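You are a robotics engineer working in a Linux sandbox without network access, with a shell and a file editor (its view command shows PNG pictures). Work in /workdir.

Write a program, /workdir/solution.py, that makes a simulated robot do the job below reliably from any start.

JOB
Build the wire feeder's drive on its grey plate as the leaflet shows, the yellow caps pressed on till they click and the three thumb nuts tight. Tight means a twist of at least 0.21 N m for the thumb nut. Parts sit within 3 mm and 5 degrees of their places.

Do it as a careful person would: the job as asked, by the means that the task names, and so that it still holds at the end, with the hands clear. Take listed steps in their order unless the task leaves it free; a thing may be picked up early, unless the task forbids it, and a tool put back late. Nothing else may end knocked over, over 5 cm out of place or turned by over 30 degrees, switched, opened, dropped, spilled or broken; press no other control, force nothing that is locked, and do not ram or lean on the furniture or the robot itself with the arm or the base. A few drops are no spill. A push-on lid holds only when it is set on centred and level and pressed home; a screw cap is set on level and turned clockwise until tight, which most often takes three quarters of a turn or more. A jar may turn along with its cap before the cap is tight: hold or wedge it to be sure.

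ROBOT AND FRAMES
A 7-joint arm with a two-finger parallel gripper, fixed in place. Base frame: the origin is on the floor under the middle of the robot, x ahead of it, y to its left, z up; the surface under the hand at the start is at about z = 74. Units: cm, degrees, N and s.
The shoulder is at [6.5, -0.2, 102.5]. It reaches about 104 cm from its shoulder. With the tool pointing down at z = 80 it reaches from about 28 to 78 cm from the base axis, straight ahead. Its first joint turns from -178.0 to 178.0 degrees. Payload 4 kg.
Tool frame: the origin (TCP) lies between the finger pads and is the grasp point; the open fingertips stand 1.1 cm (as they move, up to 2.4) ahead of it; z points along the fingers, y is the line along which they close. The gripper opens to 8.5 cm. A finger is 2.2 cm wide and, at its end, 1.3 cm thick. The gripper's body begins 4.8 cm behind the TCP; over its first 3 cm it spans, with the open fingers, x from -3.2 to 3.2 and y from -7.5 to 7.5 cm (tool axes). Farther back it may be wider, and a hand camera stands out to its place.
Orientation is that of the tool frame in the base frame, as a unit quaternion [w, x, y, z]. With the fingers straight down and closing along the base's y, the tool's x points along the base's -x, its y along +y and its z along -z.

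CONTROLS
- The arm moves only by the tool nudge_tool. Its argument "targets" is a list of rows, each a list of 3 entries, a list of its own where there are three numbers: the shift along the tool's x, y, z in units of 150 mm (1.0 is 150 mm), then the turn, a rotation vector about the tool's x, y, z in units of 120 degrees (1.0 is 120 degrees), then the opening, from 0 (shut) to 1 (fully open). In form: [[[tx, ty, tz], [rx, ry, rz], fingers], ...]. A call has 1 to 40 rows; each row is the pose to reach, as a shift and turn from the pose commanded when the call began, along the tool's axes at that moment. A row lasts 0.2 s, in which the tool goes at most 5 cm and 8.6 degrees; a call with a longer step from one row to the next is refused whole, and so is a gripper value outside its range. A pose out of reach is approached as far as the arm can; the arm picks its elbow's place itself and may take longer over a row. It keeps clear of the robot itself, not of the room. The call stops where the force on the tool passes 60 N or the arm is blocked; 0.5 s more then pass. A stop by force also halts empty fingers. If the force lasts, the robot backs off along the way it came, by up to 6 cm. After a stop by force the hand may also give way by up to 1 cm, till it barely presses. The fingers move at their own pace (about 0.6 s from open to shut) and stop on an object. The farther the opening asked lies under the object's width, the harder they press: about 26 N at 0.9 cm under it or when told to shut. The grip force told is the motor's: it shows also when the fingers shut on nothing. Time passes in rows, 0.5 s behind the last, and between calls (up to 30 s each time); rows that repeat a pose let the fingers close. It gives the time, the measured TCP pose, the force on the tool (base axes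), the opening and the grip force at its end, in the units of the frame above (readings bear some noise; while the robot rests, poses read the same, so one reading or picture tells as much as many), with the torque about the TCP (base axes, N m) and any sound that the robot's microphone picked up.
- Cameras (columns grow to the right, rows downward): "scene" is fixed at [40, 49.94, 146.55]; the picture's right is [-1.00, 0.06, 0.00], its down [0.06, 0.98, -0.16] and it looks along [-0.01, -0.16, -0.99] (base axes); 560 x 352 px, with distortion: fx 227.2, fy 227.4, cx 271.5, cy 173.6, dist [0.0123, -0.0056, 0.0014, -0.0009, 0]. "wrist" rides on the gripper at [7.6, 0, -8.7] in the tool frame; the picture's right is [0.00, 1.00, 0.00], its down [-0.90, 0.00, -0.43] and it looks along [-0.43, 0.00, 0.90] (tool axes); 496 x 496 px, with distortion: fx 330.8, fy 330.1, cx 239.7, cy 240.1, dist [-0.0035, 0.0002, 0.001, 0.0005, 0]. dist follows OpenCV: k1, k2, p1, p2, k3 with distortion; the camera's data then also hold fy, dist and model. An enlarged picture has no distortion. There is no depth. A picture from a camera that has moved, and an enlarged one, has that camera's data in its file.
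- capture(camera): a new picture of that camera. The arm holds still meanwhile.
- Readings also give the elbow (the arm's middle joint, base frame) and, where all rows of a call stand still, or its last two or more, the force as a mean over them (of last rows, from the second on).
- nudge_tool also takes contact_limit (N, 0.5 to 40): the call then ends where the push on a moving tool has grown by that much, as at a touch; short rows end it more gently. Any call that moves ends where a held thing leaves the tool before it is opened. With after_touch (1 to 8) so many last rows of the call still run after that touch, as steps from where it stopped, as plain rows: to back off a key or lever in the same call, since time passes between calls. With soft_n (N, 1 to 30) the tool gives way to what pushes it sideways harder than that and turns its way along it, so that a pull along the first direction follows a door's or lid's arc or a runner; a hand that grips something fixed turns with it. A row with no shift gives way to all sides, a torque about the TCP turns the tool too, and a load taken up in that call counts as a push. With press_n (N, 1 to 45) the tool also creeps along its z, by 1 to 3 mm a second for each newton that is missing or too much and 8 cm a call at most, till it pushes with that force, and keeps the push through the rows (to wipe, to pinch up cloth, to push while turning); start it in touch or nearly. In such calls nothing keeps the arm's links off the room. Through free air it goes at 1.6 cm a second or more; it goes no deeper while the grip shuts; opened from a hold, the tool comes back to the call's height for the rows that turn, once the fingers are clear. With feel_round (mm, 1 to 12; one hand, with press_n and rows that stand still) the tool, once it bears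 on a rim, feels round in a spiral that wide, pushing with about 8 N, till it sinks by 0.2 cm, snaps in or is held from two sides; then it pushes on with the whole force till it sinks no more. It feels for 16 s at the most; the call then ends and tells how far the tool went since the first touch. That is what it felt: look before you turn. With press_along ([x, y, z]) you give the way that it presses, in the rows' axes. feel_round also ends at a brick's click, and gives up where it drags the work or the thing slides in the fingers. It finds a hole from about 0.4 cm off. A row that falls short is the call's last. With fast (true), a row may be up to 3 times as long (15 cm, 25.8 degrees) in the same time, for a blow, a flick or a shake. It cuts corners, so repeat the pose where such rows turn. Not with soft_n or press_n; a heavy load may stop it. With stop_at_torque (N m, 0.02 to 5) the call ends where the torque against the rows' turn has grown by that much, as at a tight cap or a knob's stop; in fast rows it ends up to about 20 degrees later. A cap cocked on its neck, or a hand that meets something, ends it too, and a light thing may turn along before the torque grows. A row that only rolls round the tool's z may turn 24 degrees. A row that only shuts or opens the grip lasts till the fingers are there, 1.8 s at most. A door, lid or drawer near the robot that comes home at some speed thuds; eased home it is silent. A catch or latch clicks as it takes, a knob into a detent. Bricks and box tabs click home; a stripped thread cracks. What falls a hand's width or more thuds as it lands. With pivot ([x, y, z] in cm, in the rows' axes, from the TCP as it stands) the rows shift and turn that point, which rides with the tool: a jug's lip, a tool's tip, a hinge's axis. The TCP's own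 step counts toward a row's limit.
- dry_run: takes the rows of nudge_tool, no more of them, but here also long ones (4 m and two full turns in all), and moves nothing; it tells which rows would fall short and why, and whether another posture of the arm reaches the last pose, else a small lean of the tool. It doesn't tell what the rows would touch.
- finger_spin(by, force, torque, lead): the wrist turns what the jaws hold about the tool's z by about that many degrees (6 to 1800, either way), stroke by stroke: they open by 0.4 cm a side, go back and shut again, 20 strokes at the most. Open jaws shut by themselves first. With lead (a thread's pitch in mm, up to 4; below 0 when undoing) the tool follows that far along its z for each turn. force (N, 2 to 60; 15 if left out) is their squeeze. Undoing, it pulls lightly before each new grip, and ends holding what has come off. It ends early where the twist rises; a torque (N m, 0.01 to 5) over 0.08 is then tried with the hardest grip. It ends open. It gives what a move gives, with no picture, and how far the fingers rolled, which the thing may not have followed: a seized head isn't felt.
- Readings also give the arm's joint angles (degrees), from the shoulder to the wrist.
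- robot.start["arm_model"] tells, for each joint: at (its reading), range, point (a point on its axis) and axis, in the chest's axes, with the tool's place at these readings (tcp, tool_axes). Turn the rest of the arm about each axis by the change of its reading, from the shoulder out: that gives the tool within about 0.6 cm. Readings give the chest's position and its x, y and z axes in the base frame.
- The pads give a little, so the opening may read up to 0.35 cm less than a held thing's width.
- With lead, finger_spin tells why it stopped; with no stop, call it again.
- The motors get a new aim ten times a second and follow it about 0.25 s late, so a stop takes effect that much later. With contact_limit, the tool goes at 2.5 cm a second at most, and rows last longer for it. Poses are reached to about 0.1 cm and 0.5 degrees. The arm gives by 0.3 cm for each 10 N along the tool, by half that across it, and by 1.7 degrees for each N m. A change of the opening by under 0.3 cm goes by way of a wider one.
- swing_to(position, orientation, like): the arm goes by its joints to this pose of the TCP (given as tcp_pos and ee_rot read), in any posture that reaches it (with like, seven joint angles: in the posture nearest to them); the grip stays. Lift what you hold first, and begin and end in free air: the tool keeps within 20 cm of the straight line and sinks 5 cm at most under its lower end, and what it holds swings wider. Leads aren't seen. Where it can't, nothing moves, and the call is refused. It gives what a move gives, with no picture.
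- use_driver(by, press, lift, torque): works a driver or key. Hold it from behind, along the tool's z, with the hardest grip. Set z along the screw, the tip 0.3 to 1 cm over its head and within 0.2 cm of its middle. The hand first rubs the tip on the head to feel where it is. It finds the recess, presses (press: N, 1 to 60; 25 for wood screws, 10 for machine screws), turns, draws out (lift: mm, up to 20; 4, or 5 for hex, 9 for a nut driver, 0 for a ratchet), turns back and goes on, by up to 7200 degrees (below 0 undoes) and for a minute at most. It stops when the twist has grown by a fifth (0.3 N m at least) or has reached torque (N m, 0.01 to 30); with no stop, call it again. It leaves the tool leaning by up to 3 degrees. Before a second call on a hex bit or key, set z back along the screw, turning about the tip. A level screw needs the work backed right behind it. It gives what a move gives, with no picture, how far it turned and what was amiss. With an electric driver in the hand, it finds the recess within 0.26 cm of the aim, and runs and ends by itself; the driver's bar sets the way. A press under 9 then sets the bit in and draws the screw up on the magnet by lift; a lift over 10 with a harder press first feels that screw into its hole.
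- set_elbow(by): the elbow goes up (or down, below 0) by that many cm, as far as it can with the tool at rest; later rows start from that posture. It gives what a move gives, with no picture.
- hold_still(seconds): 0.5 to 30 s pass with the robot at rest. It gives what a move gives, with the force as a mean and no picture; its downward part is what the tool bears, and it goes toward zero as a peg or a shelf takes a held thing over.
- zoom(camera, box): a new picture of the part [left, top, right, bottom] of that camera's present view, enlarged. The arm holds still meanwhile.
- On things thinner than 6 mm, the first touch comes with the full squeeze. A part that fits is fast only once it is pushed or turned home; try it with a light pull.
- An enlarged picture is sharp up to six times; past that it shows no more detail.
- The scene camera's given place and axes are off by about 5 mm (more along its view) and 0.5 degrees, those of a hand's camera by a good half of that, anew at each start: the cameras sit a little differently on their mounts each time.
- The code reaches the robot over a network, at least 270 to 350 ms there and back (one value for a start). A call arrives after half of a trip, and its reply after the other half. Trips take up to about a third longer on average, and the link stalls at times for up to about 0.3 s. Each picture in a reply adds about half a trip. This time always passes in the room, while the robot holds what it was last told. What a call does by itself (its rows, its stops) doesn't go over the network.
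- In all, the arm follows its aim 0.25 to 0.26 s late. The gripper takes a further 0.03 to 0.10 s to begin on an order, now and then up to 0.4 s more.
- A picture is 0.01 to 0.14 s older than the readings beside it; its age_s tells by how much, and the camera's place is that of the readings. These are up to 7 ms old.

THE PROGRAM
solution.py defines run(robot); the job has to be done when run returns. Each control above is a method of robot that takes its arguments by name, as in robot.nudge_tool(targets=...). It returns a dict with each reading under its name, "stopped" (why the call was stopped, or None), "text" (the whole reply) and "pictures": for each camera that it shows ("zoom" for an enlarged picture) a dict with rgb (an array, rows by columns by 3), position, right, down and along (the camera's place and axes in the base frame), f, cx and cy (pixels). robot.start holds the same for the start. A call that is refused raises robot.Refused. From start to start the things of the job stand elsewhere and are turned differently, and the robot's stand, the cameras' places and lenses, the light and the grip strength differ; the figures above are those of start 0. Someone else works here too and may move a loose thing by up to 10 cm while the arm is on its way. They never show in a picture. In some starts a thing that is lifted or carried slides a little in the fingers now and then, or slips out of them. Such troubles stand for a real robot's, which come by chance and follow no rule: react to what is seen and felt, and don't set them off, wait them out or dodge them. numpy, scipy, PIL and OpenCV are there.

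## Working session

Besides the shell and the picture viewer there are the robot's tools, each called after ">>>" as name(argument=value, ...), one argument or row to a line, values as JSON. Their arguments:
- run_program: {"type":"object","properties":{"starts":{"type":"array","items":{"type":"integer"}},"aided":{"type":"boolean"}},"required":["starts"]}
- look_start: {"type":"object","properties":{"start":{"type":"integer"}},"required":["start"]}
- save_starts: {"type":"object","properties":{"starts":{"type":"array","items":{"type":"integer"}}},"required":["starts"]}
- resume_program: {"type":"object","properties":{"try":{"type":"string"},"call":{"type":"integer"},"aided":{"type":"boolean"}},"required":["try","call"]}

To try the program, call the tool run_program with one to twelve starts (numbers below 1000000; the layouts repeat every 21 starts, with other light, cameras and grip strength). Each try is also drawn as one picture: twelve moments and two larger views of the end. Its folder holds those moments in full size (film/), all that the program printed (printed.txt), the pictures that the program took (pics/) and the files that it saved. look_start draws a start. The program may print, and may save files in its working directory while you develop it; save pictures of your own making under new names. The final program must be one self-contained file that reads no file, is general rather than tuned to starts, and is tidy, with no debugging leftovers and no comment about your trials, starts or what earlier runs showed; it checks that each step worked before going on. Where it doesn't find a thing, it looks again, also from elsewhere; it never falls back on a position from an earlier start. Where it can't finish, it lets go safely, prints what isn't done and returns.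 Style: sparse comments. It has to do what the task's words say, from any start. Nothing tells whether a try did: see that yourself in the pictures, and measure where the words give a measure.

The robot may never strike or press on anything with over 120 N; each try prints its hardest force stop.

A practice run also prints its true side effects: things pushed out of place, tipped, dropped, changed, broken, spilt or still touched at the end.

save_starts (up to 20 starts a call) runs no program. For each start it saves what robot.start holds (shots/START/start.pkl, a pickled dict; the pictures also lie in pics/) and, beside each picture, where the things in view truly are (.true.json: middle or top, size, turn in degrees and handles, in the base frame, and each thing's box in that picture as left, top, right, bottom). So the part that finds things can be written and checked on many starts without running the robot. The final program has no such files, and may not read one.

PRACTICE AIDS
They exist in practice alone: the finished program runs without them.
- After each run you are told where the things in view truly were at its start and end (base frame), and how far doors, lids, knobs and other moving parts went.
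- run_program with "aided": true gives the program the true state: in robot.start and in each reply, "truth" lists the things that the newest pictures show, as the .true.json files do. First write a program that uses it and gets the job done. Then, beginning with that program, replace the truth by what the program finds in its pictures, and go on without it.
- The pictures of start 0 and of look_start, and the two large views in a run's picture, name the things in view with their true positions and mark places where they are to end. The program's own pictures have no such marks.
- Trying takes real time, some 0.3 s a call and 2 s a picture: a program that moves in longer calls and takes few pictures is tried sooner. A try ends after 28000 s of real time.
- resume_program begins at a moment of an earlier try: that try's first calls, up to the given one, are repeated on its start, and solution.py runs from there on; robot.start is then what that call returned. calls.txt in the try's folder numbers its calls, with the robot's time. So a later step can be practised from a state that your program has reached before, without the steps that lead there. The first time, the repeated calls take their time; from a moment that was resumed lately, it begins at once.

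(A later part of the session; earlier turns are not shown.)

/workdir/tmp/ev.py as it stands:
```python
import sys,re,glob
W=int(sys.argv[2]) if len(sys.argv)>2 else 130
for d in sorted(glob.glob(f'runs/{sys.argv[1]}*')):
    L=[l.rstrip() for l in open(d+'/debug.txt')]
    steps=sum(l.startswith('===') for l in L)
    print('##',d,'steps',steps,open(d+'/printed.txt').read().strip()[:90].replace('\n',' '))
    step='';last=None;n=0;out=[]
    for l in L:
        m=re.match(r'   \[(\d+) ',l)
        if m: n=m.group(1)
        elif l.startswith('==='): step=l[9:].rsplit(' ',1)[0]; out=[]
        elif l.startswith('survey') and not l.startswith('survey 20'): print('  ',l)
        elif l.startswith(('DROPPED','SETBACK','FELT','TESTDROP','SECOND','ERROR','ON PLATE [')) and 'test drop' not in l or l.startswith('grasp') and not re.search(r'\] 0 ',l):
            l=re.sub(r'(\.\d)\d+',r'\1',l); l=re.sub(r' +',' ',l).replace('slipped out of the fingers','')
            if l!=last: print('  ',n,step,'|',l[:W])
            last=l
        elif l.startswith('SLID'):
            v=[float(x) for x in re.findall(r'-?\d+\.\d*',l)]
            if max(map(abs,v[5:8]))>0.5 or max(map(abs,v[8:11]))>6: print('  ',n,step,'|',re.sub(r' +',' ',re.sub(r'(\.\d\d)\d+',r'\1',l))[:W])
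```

```bash
cd /workdir; python3 tmp/ev.py 020 95 | grep -v "FELT" | awk '/^##/{c=0} {c++; if(c<=16) print}' | cut -c1-125
```

```text
## runs/020_start0 steps 20 The drive is built: all parts are seated, both caps have clicked and the three nuts are ti
   69 gear | TESTDROP gear [ -3.9 -11.9 2.9]
   129 pinion | DROPPED the fingers missed the pinion [-18.4 -0.6 0.9]
   379 pressure roll | TESTDROP pressure roll [ 1.0 12.6 7.4]
   654 nut | TESTDROP nut [-14.6 9.2 4.5]
## runs/020_start1 steps 4 Stopped: the inlet guide can't be grasped where it lies. Not fitted: inlet guide, centre g
   62 gear | DROPPED the fingers missed the gear [-33.1 2.5 -0.6]
   86 gear | TESTDROP gear [-22.9 -1.8 -3.0]
   93 gear | grasp gear [17.3 51.9 74.5] 2 [0. 0. 1.] 4.7 6.3 [77.5 53.1 77.1 1.3 -0.0 -2.3]
   111 gear | grasp gear [16.4 52.8 75.5] 43 [0. 0. 1.] 4.7 6.3 [ 80.2 54.8 77.5 -24.0 17.9 53.5]
   208 inlet guide | SETBACK the inlet guide can't be grasped where it lies
   208 inlet guide | ERROR Traceback (most recent call last):
## runs/020_start11 steps 3 Stopped: no pinion was found. Not fitted: pinion, inlet guide, centre guide, outlet guide,
   65 gear | TESTDROP gear [ 1.6 -14.2 -3.0]
   142 pinion | TESTDROP pinion [ -8.2 -18.1 -4.4]
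   193 pinion | SETBACK no pinion was found
   787 pinion | ERROR Traceback (most recent call last):
## runs/020_start12 steps 16 Stopped: test drop. Not fitted: lever, lever, nut, nut, nut.
   88 gear | DROPPED the gear  [-21.0 11.3 0.7]
   127 pinion | TESTDROP pinion [-5.9 -7.9 4.5]
   207 centre guide | TESTDROP centre guide [-14.7 -11.0 -2.9]
   220 centre guide | grasp centre guide [28.6 33.2 74.7] 90 [-0. 1. -0.] 3.9 5.6 [53.0 40.8 76.8 -0.4 -0.1 17.3]
   237 centre guide | grasp centre guide [25.4 47.1 74.7] 90 [0. 0. 1.] 5.2 6.8 [ 65.0 53.2 76.5 20.8 21.5 -44.1]
   285 outlet guide | DROPPED the outlet guide  [-19.7 -12.1 0.4]
   421 blue arm | SLID [-0.16 0.09 0.00] 0.46 0.85 free [ 0.08 -0.01 0.75 ] [ 0.16 8.03 -0.03] 0.9
   441 bridge | DROPPED the bridge  [9.5 9.5 7.2]
   496 pressure roll | TESTDROP pressure roll [-4. 1.9 7.5]
   580 pressure roll | SETBACK the pressure roll didn't go on
   597 pressure roll | ON PLATE [-3.8 1.8 1.9] 0.5
   693 lever | TESTDROP lever [27.6 0.5 -4.4]
   701 lever | grasp lever [66.0 13.3 74.7] 86 [-0.9 -0. 0.2] 0.7 2.3 [14.3 64.6 76.9 5.8 8.8 56.4]
   705 lever | grasp lever [65.9 13.4 74.7] 91 [-0.9 -0. 0.2] 0.7 2.3 [14.5 64.3 77.0 0.7 1.0 55.0]
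   721 lever | grasp lever [59.0 10.4 74.8] 78 [-0.5 -0.0 0.8] 0.7 2.3 [12.4 57.6 77.0 12.3 12.9 46.3]
## runs/020_start13 steps 2 Stopped: no gear was found. Not fitted: gear, pinion, inlet guide, centre guide, outlet gu
   68 gear | DROPPED the fingers missed the gear [-42.7 -0.6 -0.7]
   94 gear | TESTDROP gear [-14.2 1.2 4.4]
   278 gear | SETBACK no gear was found
   287 gear | ON PLATE [ 7.5 -3.5 2.4] 72.5
   287 gear | grasp gear [41.5 32.9 83.4] 73 [0. 0. 1.] 4.7 6.3 [ 42.8 46.1 84.9 -0.2 -30.0 2.9]
   339 gear | SETBACK no gear was found
   906 gear | ERROR Traceback (most recent call last):
## runs/020_start15 steps 4 Stopped: no inlet guide was found. Not fitted: inlet guide, centre guide, outlet guide, dr
   81 gear | TESTDROP gear [-11.7 2.8 4.5 ]
   88 gear | grasp gear [49.2 26.7 76.2] 167 [-0.9 -0.1 0. ] 4.7 6.3 [ 32.0 51.1 77.2 -20.7 23.5 22.3]
   92 gear | grasp gear [49.4 27.0 76.1] 179 [-0.9 -0.1 0. ] 4.7 6.3 [ 32.2 51.7 76.8 -13.6 26.7 25.0]
   102 gear | DROPPED the gear  [-17.2 4.1 3.6]
   108 gear | grasp gear [50.4 27.1 76.1] 171 [-0.8 -0.5 0. ] 4.7 6.3 [ 31.8 52.6 76.8 -13.3 14.9 36.6]
   126 gear | grasp gear [42.5 38.2 76.4] 90 [0. 0. 1.] 4.7 6.3 [ 43.7 52.7 77.6 30.2 0.5 -96.4]
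   128 gear | grasp gear [41.5 38.3 75.6] 43 [0. 0. 1.] 4.7 6.3 [ 48.6 53.5 77.5 -22.8 19.8 41.3 ]
   137 gear | grasp gear [42.4 34.9 75.2] 29 [0. 0. 1.] 4.7 6.3 [42.8 50.4 77.7 29.8 -4.4 75.2]
   143 gear | grasp gear [41.9 37.9 76.3] 90 [0. 0. 1.] 4.7 6.3 [43.6 52.0 77.4 50.9 0.3 75.8]
   192 gear | TESTDROP gear [-38.7 3.8 -4.5]
   253 inlet guide | TESTDROP inlet guide [-8.4 6.8 4.5]
   309 inlet guide | SETBACK no inlet guide was found
   972 inlet guide | ERROR Traceback (most recent call last):
## runs/020_start3 steps 11 Stopped: the bridge can't be grasped where it lies. Not fitted: bridge, pressure roll, pre
   89 gear | TESTDROP gear [-28.3 3.2 -0.0]
   128 pinion | SLID [ 0.03 0.01 -0.00] 0.3 1.0 free [-0.11 -0.02 -0.20] [ 0.91 -6.56 0.00] 0.65
   166 inlet guide | TESTDROP inlet guide [-21.5 11.0 -4.4]
   173 inlet guide | grasp inlet guide [44.4 34.6 74.7 ] 52 [0. 0. 1.] 1.5 3.2 [ 43.4 49.7 78.8 -5.5 -8.3 -32.5]
   265 drive roll | TESTDROP drive roll [-4. -2.0 7.8 ]
   275 drive roll | ON PLATE [-3.9 -2.0 1.9] 0.5
   333 blue arm | TESTDROP blue arm [34.2 0.7 -4.5]
   362 bridge | SETBACK the bridge can't be grasped where it lies
   362 bridge | ERROR Traceback (most recent call last):
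## runs/020_start6 steps 6 Stopped: the outlet guide can't be grasped where it lies. Not fitted: outlet guide, drive 
   68 gear | TESTDROP gear [-14.3 -15.0 -4.4]
   121 gear | DROPPED the fingers missed the gear [-32.1 -2.7 -0.6]
   160 pinion | TESTDROP pinion [ 1.3 -12.7 -2.9]
   176 pinion | DROPPED the fingers missed the pinion [ 1.4 -13.0 1.1]
   260 outlet guide | TESTDROP outlet guide [8.3 0.0 4.4]
   273 outlet guide | SETBACK the outlet guide can't be grasped where it lies
   273 outlet guide | ERROR Traceback (most recent call last):
## runs/020_start8 steps 5 Stopped: the centre guide can't be grasped where it lies. Not fitted: centre guide, outlet
   112 pinion | TESTDROP pinion [ 0. -3.5 4.9 ]
   123 pinion | ON PLATE [ 0.5 -3.0 3.8] 151.3
   123 pinion | grasp pinion [43.1 0.9 84.8] 151 [-0.9 0.1 -0. ] 3.5 5.2 [ 3.9 37.4 85.5 -38.6 10.4 78.3]
   133 pinion | SLID [0.07 0.00 0.00] 0.37 1.0 free [-0.07 0.00 0.62] [ 0.21 -6.39 -0.00] 0.34
   139 pinion | grasp pinion [47.9 30.7 75.7] 90 [0. 0. 1.] 3.5 5.2 [ 34.3 53.7 77.2 19.0 23.4 -46.6]
   154 pinion | DROPPED the pinion  [-25.5 2.5 0.8 ]
   218 centre guide | TESTDROP centre guide [-9.1 6.9 4.4]
   273 centre guide | SETBACK no centre guide was found
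   282 centre guide | ON PLATE [-5.9 2.4 0.7] 87.1
   282 centre guide | SETBACK the centre guide can't be grasped where it lies
   282 centre guide | ERROR Traceback (most recent call last):
## runs/020_start9 steps 2 Stopped: the fingers missed the gear. Not fitted: gear, pinion, inlet guide, centre guide,
   86 gear | TESTDROP gear [ 4. -2.0 7.8 ]
   141 gear | SETBACK no gear was found
   259 gear | ON PLATE [ 3.6 -1.0 2.3] 145.9
   259 gear | grasp gear [44.0 33.9 83.3] 146 [ 0.1 -0.9 -0. ] 4.7 6.3 [ 41.2 51.2 84.4 18.8 13.2 -23.8]
   318 gear | SETBACK no gear was found
   599 gear | ON PLATE [3.4 1.2 6.9] 111.0
   599 gear | grasp gear [45.5 35.7 87.9] 111 [-0.8 -0.5 0. ] 4.7 6.3 [41.8 52.3 89.4 4.7 -9.5 6.3]
   658 gear | SETBACK no gear was found
   667 gear | ON PLATE [ 3.5 -1.1 2.3] 148.7
   667 gear | grasp gear [43.9 33.9 83.3] 149 [ 0.1 -0.9 -0. ] 4.7 6.3 [41.8 50.9 84.2 -2.5 0.0 -0.1]
   676 gear | DROPPED the fingers missed the gear [ 3.6 -0.7 7.3]
   677 gear | ERROR Traceback (most recent call last):
```

```bash
cd /workdir && for s in 1 13 0; do grep -m1 -B7 "fingers missed" runs/020_start$s/debug.txt | cut -c1-230; done
```

```text
close look [-0.057  0.098  0.   ] [-0.  0.  0.] 0.93
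   [58 100.2] nudge_tool {'targets': 1} tcp [13.72, 62.53, 82.95] F [-0.6, -0.3, -0.6] w 6.33 q [80, 55, -6, 59, 6, 66, 4]  
   [59 103.7] nudge_tool {'targets': 2, 'contact_limit': 5} tcp [13.68, 62.43, 76.33] F [-1.2, 0.1, 0.7] w 6.33 q [81, 60, -5, 62, 5, 58, 4]  
   [60 105.3] nudge_tool {'targets': 2} tcp [13.64, 62.43, 76.32] F [0.5, 0.3, -0.6] w 3.43 q [81, 60, -5, 62, 5, 58, 4]  
width 3.43 4.7
   [61 106.9] nudge_tool {'targets': 2} tcp [13.64, 62.43, 76.32] F [0.0, 0.7, 0.5] w 6.33 q [81, 60, -5, 62, 5, 58, 4]  
   [62 108.1] nudge_tool {'targets': 2} tcp [13.57, 62.54, 80.38] F [-0.2, 0.5, -0.7] w 6.33 q [81, 57, -5, 61, 5, 63, 4]  
DROPPED the fingers missed the gear [-33.139   2.588  -0.623]
grasp gear [ 7.815 71.199 74.02 ] 0 [0. 0. 1.] 4.7 6.3 [88.536 70.644 76.587 -0.    -0.     1.464]
   [63 106.4] nudge_tool {'targets': 5} tcp [7.82, 70.46, 85.57] F [0.4, 0.0, 0.4] w 6.3 q [91, 68, 14, 24, -13, 88, 5]  
close look [-0.007 -0.01  -0.   ] [-0.  0.  0.] 0.88
   [65 108.7] nudge_tool {'targets': 1} tcp [7.85, 70.41, 82.94] F [-0.2, 0.0, -1.4] w 6.3 q [91, 69, 14, 28, -13, 84, 5]  
   [66 112.1] nudge_tool {'targets': 2, 'contact_limit': 5} tcp [7.87, 70.64, 76.15] F [-0.5, -0.4, 1.0] w 6.3 q [92, 73, 13, 31, -13, 77, 6]  
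   [67 113.3] nudge_tool {'targets': 2} tcp [7.89, 70.65, 76.18] F [0.6, -0.3, 0.5] w 6.3 q [92, 73, 13, 31, -13, 77, 6]  
   [68 114.5] nudge_tool {'targets': 1} tcp [8.0, 70.6, 80.28] F [0.7, -0.6, 0.0] w 6.3 q [91, 70, 13, 30, -12, 80, 5]  
DROPPED the fingers missed the gear [-42.76   -0.621  -0.742]
close look [0.026 0.108 0.   ] [-0.  0. -0.] 0.92
   [125 241.3] nudge_tool {'targets': 1} tcp [18.04, 46.38, 84.5] F [0.9, 0.1, -0.6] w 3.67 q [61, 38, -22, 96, 17, 49, -15]  
   [126 244.8] nudge_tool {'targets': 2, 'contact_limit': 5} tcp [18.02, 46.38, 78.02] F [0.1, 0.2, -0.1] w 3.67 q [63, 44, -19, 99, 20, 40, -18]  
   [127 246.2] nudge_tool {'targets': 2} tcp [18.02, 46.37, 78.02] F [-0.1, -0.1, -0.4] w 0.76 q [63, 44, -19, 99, 20, 40, -18]  
width 0.76 2.0
   [128 247.8] nudge_tool {'targets': 2} tcp [18.02, 46.37, 78.02] F [0.4, 0.0, 0.9] w 3.63 q [63, 44, -19, 99, 20, 40, -18]  
   [129 248.8] nudge_tool {'targets': 1} tcp [18.05, 46.35, 81.96] F [-0.8, -0.4, -0.9] w 3.63 q [62, 40, -20, 98, 18, 45, -16]  
DROPPED the fingers missed the pinion [-18.495  -0.68    0.997]
```

```bash
cd /workdir && ls && cat build.sh && wc -l src/*.py
```

```text
base.py
build.sh
dev.py
dev_fit.py
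dev_hand.py
lib.py
mont.py
pics
runs
shots
solution.py
src
src_v1
start0
tmp
#!/bin/sh
# usage: build.sh [extra files...] ; concatenates src modules. Without extras the note*() lines are stripped (final program).
cd /workdir
python3 - "$@" <<'PY'
import glob,sys,re
lib='\n\n\n'.join(open(f).read().strip('\n') for f in sorted(glob.glob('src/[a-z]_*.py')))+'\n'
clean=''.join(l for l in lib.splitlines(True) if not re.match(r'\s+note(_\w+)?\(',l))
open('lib.py','w').write(clean)
open('solution.py','w').write(lib+''.join('\n\n'+open(f).read() for f in sys.argv[1:]) if sys.argv[1:] else clean)
PY
  246 src/a_geom.py
  248 src/b_models.py
  359 src/c_vision.py
   74 src/d_kin.py
  123 src/e_arm.py
  225 src/f_cell.py
  163 src/g_plan.py
  323 src/h_job.py
 1761 total
```

```bash
cd /workdir && cat src/a_geom.py src/b_models.py
```

```text
import math
from contextlib import suppress
from dataclasses import dataclass, replace
from functools import cached_property, lru_cache
from itertools import islice, takewhile

import cv2
import numpy as np
from scipy.spatial import ConvexHull
from scipy.spatial.transform import Rotation

X, Y, Z = np.eye(3)


# ---------------------------------------------------------------- poses (4 x 4, cm and degrees)

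def pose(at=(0, 0, 0), turn=(0, 0, 0)):
    T = np.eye(4)
    T[:3, :3] = Rotation.from_rotvec(turn, degrees=True).as_matrix()
    T[:3, 3] = at
    return T


def flat(x, y, z, yaw=0.0):
    return pose((x, y, z), (0, 0, yaw))


def frame(at, axes):
    T = np.eye(4)
    T[:3, :3] = Rotation.from_matrix(axes).as_matrix()
    T[:3, 3] = at
    return T


def inv(T):
    return np.linalg.inv(T)


def apply(T, points):
    return np.asarray(points) @ T[:3, :3].T + T[:3, 3]


def turn_of(T):
    return Rotation.from_matrix(T[:3, :3]).as_rotvec(degrees=True)


def heading(v):
    return math.degrees(math.atan2(v[1], v[0]))


def wrap(angle, period=360.0):
    return (angle + period / 2) % period - period / 2


def norm(v):
    return float(np.linalg.norm(v))


def unit(v):
    return np.asarray(v) / (np.linalg.norm(v, axis=-1, keepdims=True) + 1e-12)


def between(a, b):
    return math.degrees(math.acos(np.clip(unit(a) @ unit(b), -1, 1)))


def turn_between(a, b):
    axis = np.cross(a, b)
    return (unit(axis) if norm(axis) > 1e-6 else X) * between(a, b)


def shifted(T, by):
    return pose(by) @ T


def backed(T, by):
    return T @ pose((0, 0, -by))


def blend(A, B, share):
    step = inv(A) @ B
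    return A @ pose(step[:3, 3] * share, turn_of(step) * share)


def tool_axes(yaw, lean=0.0):
    """Fingers down with the camera's side toward yaw; lean tips the fingers toward that side."""
    return flat(0, 0, 0, yaw) @ pose(turn=(0, -lean, 0)) @ np.diag([1.0, -1, -1, 1])


# ---------------------------------------------------------------- shapes

class Shape:
    """Convex solids, with sample points on their sharp edges and the cones that give round outlines."""

    def __init__(self, spacing=0.2):
        self.spacing = spacing
        self.solids, self.planes, self.cones = [], [], []
        self.points, self.tangents = np.zeros((0, 3)), np.zeros((0, 3))

    def _steps(self, length):
        n = max(1, round(length / self.spacing))
        return (np.arange(n)[:, None] + 0.5) / n

    def _add(self, points, tangents):
        self.points = np.vstack([self.points, points])
        self.tangents = np.vstack([self.tangents, np.broadcast_to(tangents, points.shape)])

    @staticmethod
    def _spokes(axis, n):
        u = unit(np.cross(axis, X if abs(axis[0]) < 0.9 else Y))
        a = np.arange(n)[:, None] * 2 * np.pi / n
        return u * np.cos(a) + np.cross(axis, u) * np.sin(a)

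    def solid(self, corners):
        self.solids.append(np.array(corners, float))
        self.planes.append(np.unique(ConvexHull(corners).equations.round(5), axis=0))
        return self

    def line(self, a, b):
        a, b = np.array(a, float), np.array(b, float)
        self._add(a + (b - a) * self._steps(norm(b - a)), unit(b - a))
        return self

    def loop(self, outline, z):
        for a, b in zip(outline, outline[1:] + outline[:1]):
            self.line((*a, z), (*b, z))
        return self

    def ring(self, centre, radius, axis=Z, count=None):
        spokes = self._spokes(axis, count or max(12, round(2 * np.pi * radius / self.spacing)))
        self._add(centre + radius * spokes, np.cross(axis, spokes))
        return self

    def prism(self, outline, z0, z1, edges=True):
        if edges:
            self.loop(outline, z0).loop(outline, z1)
            for p in outline:
                self.line((*p, z0), (*p, z1))
        return self.solid([(*p, z) for p in outline for z in (z0, z1)])

    def box(self, x0, x1, y0, y1, z0, z1, edges=True):
        return self.prism(rectangle(x0, x1, y0, y1), z0, z1, edges)

    def turned(self, base, profile, rings=None, axis=Z, outline=True):
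        """A convex body of revolution; profile holds (height, radius), rings which of them show as edges."""
        base, spokes = np.array(base, float), self._spokes(axis, 16)
        self.solid(np.vstack([base + h * axis + r * spokes for h, r in profile]))
        for k in range(len(profile)) if rings is None else rings:
            self.ring(base + profile[k][0] * axis, profile[k][1], axis)
        for (h0, r0), (h1, r1) in zip(profile, profile[1:]):
            if outline and h1 - h0 > 0.25:
                self.cones.append((base + h0 * axis, axis, h1 - h0, r0, r1))
        return self

    def edges(self, eye):
        """Points and tangents of the edges and outlines that can be seen from eye."""
        points, tangents = [self.points], [self.tangents]
        for base, axis, length, r0, r1 in self.cones:
            v = eye - base
            out = v - (v @ axis) * axis
            c = (r0 + (r1 - r0) / length * (v @ axis)) / (norm(out) + 1e-9)
            if abs(c) > 0.98:
                continue
            for side in (-1, 1):
                spoke = c * unit(out) + side * math.sqrt(1 - c * c) * np.cross(axis, unit(out))
                a, b = base + r0 * spoke, base + length * axis + r1 * spoke
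                points.append(a + (b - a) * self._steps(length))
                tangents.append(np.broadcast_to(unit(b - a), points[-1].shape))
        points, tangents = np.vstack(points), np.vstack(tangents)
        seen = ~self.hides(points, eye)
        return points[seen], tangents[seen]

    def hides(self, points, eye, grow=-0.015):
        hidden = np.zeros(len(points), bool)
        for planes in self.planes:
            start = points @ planes[:, :3].T + planes[:, 3] - grow
            end = planes[:, :3] @ eye + planes[:, 3] - grow
            t = start / np.where(start == end, 1e-12, start - end)
            enter = np.where(start > 0, np.where(end > 0, 2, t), 0).max(1)
            leave = np.where((start <= 0) & (end > 0), t, 1).min(1)
            hidden |= enter < leave
        return hidden

    def distance(self, points):
        """A lower bound of the points' least distance to the shape, below zero inside it; at most 3."""
        low, high = self.corners.min(0) - 3, self.corners.max(0) + 3
        points = points[((points > low) & (points < high)).all(1)]
        return min((points @ p[:, :3].T + p[:, 3]).max(1).min(initial=3.0) for p in self.planes)

    @cached_property
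    def corners(self):
        return np.vstack(self.solids)

    @cached_property
    def skin(self):
        """Points all over the surface, closer together on small solids."""
        found = []
        for solid in self.solids:
            spacing = max(0.3, np.ptp(solid, axis=0).max() / 14)
            a, b = (m.ravel() / 16 for m in np.indices((17, 17)))
            weights = np.c_[a, b, 1 - a - b][a + b <= 1]
            points = np.vstack([solid, *(weights @ solid[ConvexHull(solid).simplices])])
            found.append(points[np.unique(np.round(points / spacing), axis=0, return_index=True)[1]])
        return np.vstack(found)

    @cached_property
    def middle(self):
        return (self.corners.min(0) + self.corners.max(0)) / 2

    @cached_property
    def radius(self):
        return np.linalg.norm(self.corners - self.middle, axis=1).max()

    @cached_property
    def centre_of_mass(self):
        volumes = [ConvexHull(solid).volume for solid in self.solids]
        return np.average([solid.mean(0) for solid in self.solids], axis=0, weights=volumes)

    @cached_property
    def rests(self):
        """The directions that can point up when it lies on a table, the most upright first."""
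        corners, found = self.corners - self.centre_of_mass, [Z]
        for up in sorted(-ConvexHull(corners).equations[:, :3], key=lambda up: -(corners @ up).min()):
            tipped = unit(up + 0.15 * self._spokes(up, 12))
            if (corners @ tipped.T).min(0).max() < (corners @ up).min() and all(between(up, other) > 12 for other in found):
                found.append(up)
        return np.array(sorted(found, key=lambda up: -up[2]))

    def lying(self, up):
        """Its pose on the level z = 0 with that direction up and its middle over the origin."""
        T = pose(turn=turn_between(up, Z))
        return shifted(T, -np.r_[apply(T, self.middle)[:2], apply(T, self.corners)[:, 2].min()])


def directions(n):
    """n directions spread evenly over the sphere."""
    z, a = 1 - (2 * np.arange(n) + 1) / n, 2.39996 * np.arange(n)
    return np.c_[np.sqrt(1 - z * z) * np.cos(a), np.sqrt(1 - z * z) * np.sin(a), z]


def rectangle(x0, x1, y0, y1):
    return [(x0, y0), (x1, y0), (x1, y1), (x0, y1)]


def circle(centre, radius):
    return np.array([apply(flat(*centre, yaw), (radius, 0, 0)) for yaw in range(0, 360, 30)])
# ---------------------------------------------------------------- the kit

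def gear_shape(disc, disc_top, hub, top, bore):
    shape = Shape().turned((0, 0, 0), [(0, disc), (disc_top, disc)], rings=[])
    shape.ring(0 * Z, disc - 0.08, count=29).ring(disc_top * Z, disc - 0.12, count=19)
    return shape.turned((0, 0, 0), [(disc_top, hub), (top, hub)]).ring(top * Z, bore).ring(0 * Z, bore)


def roll_shape(radius):
    shape = Shape().turned((0, 0, 0), [(0, radius - 0.11), (0.12, radius), (1.87, radius), (1.99, radius - 0.11)])
    for z, bore in ((0, 0.61), (0.08, 0.53), (1.91, 0.53), (1.99, 0.61)):
        shape.ring(z * Z, bore)
    return shape


def guide_shape(kind):
    shape = Shape().box(-0.88, 0.88, -0.78, 0.78, 0, 3.98)
    nose = [(0.88, 0.4), (1.6, 0.4), (2.6, 0.18)]
    if kind != "outlet":
        shape.turned(3 * Z, nose, [2], X)
    if kind != "inlet":
        shape.turned(3 * Z, nose, [2], -X)
    if kind == "inlet":
        shape.turned(3 * Z, [(0.88, 0.4), (1.4, 0.4)], [], -X).turned(3 * Z, [(1.4, 0.4), (2.4, 0.9)], [1], -X)
    if kind == "outlet":
        shape.turned(3 * Z, [(1.0, 0.65), (1.6, 0.65)], [], X, outline=False)
        shape.turned(3 * Z, [(1.6, 0.4), (2.75, 0.4)], [1], X)
    return shape


def arm_shape(side):
    shape = Shape()
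    for x0, x1, top in ((-1.1, 6.5, 1.8), (6.5, 7.5, 0.65), (7.5, 8.2, 1.8)):
        shape.box(*sorted((side * x0, side * x1)), -1, 1, 0, top)
    boss = [(-1.1, -1), (-1.1, -4.75), (-0.47, -5.4), (0.47, -5.4), (1.1, -4.75), (1.1, -1)]
    shape.prism([(side * 2.2 + x, y) for x, y in boss], 0, 1.8)
    axle = (side * 2.2, -4.3, 0)
    shape.turned(axle, [(1.8, 0.8), (1.97, 0.8)]).turned(axle, [(1.97, 0.5), (4.15, 0.5)])
    shape.turned(axle, [(4.15, 0.4), (4.8, 0.4), (5.0, 0.3)], [2])
    for z in (0, 1.8):
        shape.ring(z * Z, 0.55).ring(side * 4.6 * X + z * Z, 0.47)
    return shape


def cap_shape():
    return Shape(0.15).turned((0, 0, 0), [(0, 0.93), (1.05, 0.95), (1.35, 0.95), (1.62, 0.72)], [0, 1, 2]).ring(0 * Z, 0.5)


def nut_shape():
    shape = Shape(0.15).turned((0, 0, 0), [(0.3, 1.47), (1.95, 1.47), (2.13, 1.31)], [2])
    return shape.turned((0, 0, 0), [(0, 1.0), (0.3, 1.0)], [], outline=False).ring(0 * Z, 0.45)


def lever_shape():
    shape = Shape().turned((0, 0, 0), [(0, 0.89), (2.12, 0.89)]).ring(2.12 * Z, 0.44).ring(0 * Z, 0.44)
    shape.turned(1.1 * Z, [(0.89, 0.33), (4.8, 0.33)], [], Y).turned(1.1 * Z, [(4.8, 0.7), (5.9, 0.7)], [0], Y)
    return shape.turned(1.1 * Z, [(5.9, 0.83), (6.2, 1.12), (8.5, 1.12), (8.8, 0.83)], [0, 3], Y)


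def bridge_shape():
    shape = Shape().box(-3, 3, -1, 1, 0, 1.02)
    for x, radius in ((-1.8, 0.55), (0, 0.46), (1.8, 0.55)):
        shape.ring(x * X, radius).ring(x * X + 1.02 * Z, radius)
    return shape


def plate_shape():
    """The bare plate; its frame has the middle pocket at the origin and the labels toward -y."""
    shape = Shape(0.3).box(-11.5, 11.5, -6.55, 10.95, -1.5, 0, edges=False)
    shape.box(-11, 11, -6, 10.4, -PLATE_HEIGHT, -1.5, edges=False).box(-2.7, 2.7, 10, 12.4, -PLATE_HEIGHT, -1.2, edges=False)
    for x in (-8.3, 0, 8.3):
        shape.box(x - 1.235, x + 1.235, -1.135, 1.135, 0, 1.0).loop(rectangle(x - 0.93, x + 0.93, -0.83, 0.83), 1.0)
    pins = [(0, -3.55, 0.4, 0, 2.45), (0, 6.2, 0.4, 0, 4.23)]
    for side in (-1, 1):
        shape.box(side * 10 - 2.1, side * 10 + 2.1, -7.5, 12.0, -PLATE_HEIGHT, 0.7 - PLATE_HEIGHT, edges=False)
        shape.loop(rectangle(side * 9 - 2.01, side * 9 + 2.01, -5.655, -4.335), 0)
        shape.turned((side * 4, -2.05, 0), [(0, 0.5), (3.95, 0.5)], [])
        pins += [(side * 4, -2.05, 0.4, 3.95, 5.32), (side * 1.8, 6.2, 0.5, 0, 2.57),
                 (side * 6.4, 6.2, 0.4, 0, 1.65), (side * 8.8, 2.8, 0.4, 0, 2.4)]
    for x, y, radius, foot, top in pins:
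        shape.turned((x, y, 0), [(foot, radius), (top - 0.2, radius), (top, radius - 0.1)], [2])
    return shape


def finger_tip(opening):
    """How far the tips stand ahead of the TCP; the fingers ride on links, so they advance as they shut."""
    return math.sqrt(5.75 ** 2 - (opening / 2 - 0.57) ** 2) - 3.3


@lru_cache(None)
def hand_shape(opening):
    shape = Shape()
    y, tip = opening / 2, finger_tip(opening)
    crank = math.radians(40) - math.asin((y - 0.57) / 5.75)
    elbow = (3.06 + 3.2 * math.cos(crank - 0.12), -8.35 + 3.2 * math.sin(crank - 0.12))
    heel = [(y + 2.7, tip - 4.45), (y + 3.3, tip - 4.9), (y + 3.3, tip - 5.9), (y + 1.9, tip - 5.9)]
    pieces = [(1.1, [(y, tip), (y + 0.65, tip), (y + 1.3, tip - 0.65), (y + 1.3, tip - 3.8), (y, tip - 3.8)]),
              (0.9, rectangle(y + 1.3, y + 3.55, tip - 5.9, tip - 3.35)),
              (1.35, [(y, tip - 3.8), (y + 1.5, tip - 3.8), (y, tip - 5.1)] + heel),
              (1.35, heel + [(elbow[0] + 0.8, elbow[1] + 0.5), (elbow[0] + 0.8, elbow[1] - 0.8), (3.0, -9.3)]),
              (1.95, [(y + 0.1, tip - 3.9), (y + 1.4, tip - 3.9), (2.2, -8.0), (0.7, -7.5)])]
    for side in (-1, 1):
        for half, outline in pieces:
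            shape.solid([(x, side * y, z) for y, z in outline for x in (-half, half)])
    return shape.box(-3.2, 3.2, -4.3, 4.3, -9.4, -5.8)


def wrist_shape():
    shape = Shape().box(-5.5, 10, -1.6, 1.6, -12.5, -8.4).turned((0, 0, 0), [(-14, 4.3), (-7.5, 3.9)])
    return shape.turned((1.5, 0, 0), [(-32, 6.6), (-13.8, 6.6)])


class Pinch:
    """Where both pads can bear, as a value or a range for x, y and z: two flat faces, or the axis of a round part."""

    def __init__(self, width, *spans):
        self.width = width
        lengths = np.array([np.ptp(span) for span in spans])
        ticks = [np.linspace(np.min(span), np.max(span), 1 + math.ceil(length / 0.15)) for span, length in zip(spans, lengths)]
        self.patch = np.stack(np.meshgrid(*ticks), -1).reshape(-1, 3)
        self.size = max(1.0, lengths[lengths > 0].prod())
        across = np.eye(3)[lengths == 0]
        angles = np.radians(np.arange(0, 360, 180 if len(across) == 1 else 15))
        self.axes = np.outer(np.cos(angles), across[0]) + np.outer(np.sin(angles), across[-1])


@dataclass(eq=False)
class Grasp:
    width: float
    hold: np.ndarray            # the tool's pose on the part
    opening: float = 0.0
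    rest: np.ndarray = None     # the side up with which the part is then set down; None if it is fitted


@dataclass(eq=False)
class Kind:
    name: str
    shape: Shape
    tone: tuple     # log red/green, log blue/green and log green, less those of the table
    period: float   # the turn after which it looks the same again; 0 if it is round
    grasps: list    # those to fit it with
    pinches: list   # those to fetch it or turn it over with
    reversible: bool = False

    @cached_property
    def sides(self):
        """The directions that may point up when it lies or leans anyhow, as far as they look different."""
        found = []
        for up in [*self.shape.rests, *directions(90)]:
            twins = [apply(flat(0, 0, 0, yaw), up) for yaw in np.arange(0, 360, self.period or 5)]
            if (up[2] > -0.1 or not self.reversible) and all(between(twin, other) > 14 for twin in twins for other in found):
                found.append(up)
        return found


@dataclass(eq=False)
class Thing:
    kind: Kind
    T: np.ndarray

    @property
    def middle(self):
        return apply(self.T, self.kind.shape.middle)

    @property
    def tilt(self):
        return between(self.T[:3, 2], Z)

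    @property
    def bottom(self):
        return apply(self.T, self.kind.shape.corners)[:, 2].min()

    @property
    def standing(self):
        """Upright on the table, as the parts are laid out."""
        return self.tilt < 0.3 and self.bottom < TABLE_HEIGHT + 2

    @property
    def body(self):
        return self.kind.shape, self.T


@dataclass(eq=False)
class Step:
    kind: Kind
    place: np.ndarray   # in the plate's frame
    depth: float        # how far it goes down its pin or pocket


def from_above(width, tips, headings=range(0, 360, 15), x=0.0, aside=0.0):
    """Grasps with the finger tips at that height on the part."""
    return [Grasp(width, flat(x, 0, tips + finger_tip(width)) @ tool_axes(yaw) @ pose((aside, 0, 0))) for yaw in headings]


def disc_pinches(diameter, low, high, height):
    return [Pinch(diameter, 0, 0, (low, high)), Pinch(height, (-0.7, 0.7), (-0.7, 0.7), height / 2)]


def guide_kind(name, tone, period, left, right):
    pinches = [Pinch(1.56, (-0.8, 0.8), 0, (0.1, 3.9)), Pinch(right - left, (left + right) / 2, (-0.25, 0.25), (2.75, 3.25)),
               Pinch(3.98, (-0.8, 0.8), (-0.7, 0.7), 2.0)]
    return Kind(f"{name} guide", guide_shape(name), tone, period, from_above(1.56, 2.5, (0, 180)), pinches)


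def arm_kind(colour, tone, side):
    pinches = [Pinch(2.0, (side * 3.4, side * 6.5), 0, (0, 1.8)), Pinch(2.0, (-1.1, 1.1), 0, (0, 1.8)),
               Pinch(2.2, side * 2.2, (-4.7, -1.1), (0, 1.8)), Pinch(1.0, side * 2.2, -4.3, (2.0, 4.1)),
               Pinch(1.8, (side * -1.1, side * 6.5), (-1, 1), 0.9), Pinch(1.8, (side * 1.1, side * 3.3), (-3.4, -1), 0.9)]
    return Kind(f"{colour} arm", arm_shape(side), tone, 360, from_above(2.0, 0.35, (0, 180), side * 4.8), pinches)


TABLE_HEIGHT, PLATE_HEIGHT = 74.0, 7.0
STEEL, BRASS = (-0.19, 0.27, 0.0), (0.06, -0.59, -0.2)
LEAFLET = Shape().solid([(x, y, z) for x in (-21.2, 21.2) for y, z in ((0, 0), (0, 0.4), (15.2, 26.8), (16.5, 26.8), (19.3, 0))])
PLATE, WRIST, TABLE = plate_shape(), wrist_shape(), Shape().box(-200, 200, -200, 200, -9, 0, edges=False)
KINDS = {kind.name: kind for kind in (
    Kind("gear", gear_shape(2.45, 1.3, 1.2, 1.98, 0.53), STEEL, 0, from_above(4.7, 0.3),
         disc_pinches(4.7, 0, 1.3, 1.98) + [Pinch(2.4, 0, 0, (1.3, 2.0))]),
    Kind("pinion", gear_shape(1.83, 1.25, 1.0, 2.48, 0.43), BRASS, 0, from_above(2.0, 1.5),
         disc_pinches(3.55, 0, 1.25, 2.48) + [Pinch(2.0, 0, 0, (1.25, 2.48))]),
    guide_kind("inlet", (-0.13, 0.2, 0.4), 360, -2.4, 2.6),
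    guide_kind("centre", (-0.83, -0.16, -0.3), 180, -2.6, 2.6),
    guide_kind("outlet", BRASS, 360, -2.6, 2.75),
    Kind("drive roll", roll_shape(1.98), (-0.05, -0.41, 0.0), 0, from_above(4.0, 0.6), disc_pinches(4.0, 0.1, 1.9, 2.0), True),
    arm_kind("red", (0.82, 0.19, -0.7), -1),
    arm_kind("blue", (-0.49, 0.8, -0.4), 1),
    Kind("bridge", bridge_shape(), STEEL, 180, from_above(2.0, 0.25, (0, 180)),
         [Pinch(2.0, (-3, 3), 0, (0, 1)), Pinch(6.0, 0, (-1, 1), (0, 1)), Pinch(1.0, (-3, 3), (-1, 1), 0.5)], True),
    Kind("pressure roll", roll_shape(1.78).ring(Z, 1.79), (-0.23, 0.36, -1.2), 0, from_above(3.55, 0.9, aside=0.4),
         disc_pinches(3.55, 0.1, 1.9, 2.0), True),
    Kind("cap", cap_shape(), (0.05, -0.95, 0.2), 0, from_above(1.9, 0.35), disc_pinches(1.9, 0, 1.35, 1.6)),
    Kind("lever", lever_shape(), (-0.19, 0.28, -0.45), 360,
         [grasp for tips in (0.9, 1.3) for side in (-1, 1)
          for grasp in from_above(1.8, tips, side * np.array([70, 80, 100, 110]), aside=0.4 * side)],
         [Pinch(2.2, 0, (6.2, 8.5), 1.1), Pinch(0.7, 0, (1.0, 4.7), 1.1), Pinch(1.8, 0, 0, (0, 2.1))], True),
    Kind("nut", nut_shape(), (-0.2, 0.31, -0.9), 0, from_above(2.9, 0.7), disc_pinches(2.9, 0.3, 1.95, 2.15)),
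)}

STEPS = [Step(KINDS[name], flat(x, y, z), depth) for name, x, y, z, depth in (
    ("gear", -4, -2.05, 0, 5.3), ("gear", 4, -2.05, 0, 5.3), ("pinion", 0, -3.55, 0, 2.45),
    ("inlet guide", -8.3, 0, 0, 1.0), ("centre guide", 0, 0, 0, 1.0), ("outlet guide", 8.3, 0, 0, 1.0),
    ("drive roll", -4, -2.05, 2, 3.3), ("drive roll", 4, -2.05, 2, 3.3),
    ("red arm", -1.8, 6.2, 0, 2.55), ("blue arm", 1.8, 6.2, 0, 2.55), ("bridge", 0, 6.2, 1.8, 2.4),
    ("pressure roll", -4, 1.9, 2, 3.0), ("pressure roll", 4, 1.9, 2, 3.0),
    ("cap", -4, 1.9, 4, 1.0), ("cap", 4, 1.9, 4, 1.0),
    ("lever", -8.8, 2.8, 0, 2.4), ("lever", 8.8, 2.8, 0, 2.4),
    ("nut", -4, -2.05, 4, 1.3), ("nut", 4, -2.05, 4, 1.3), ("nut", 0, 6.2, 2.8, 1.4),
)]
```

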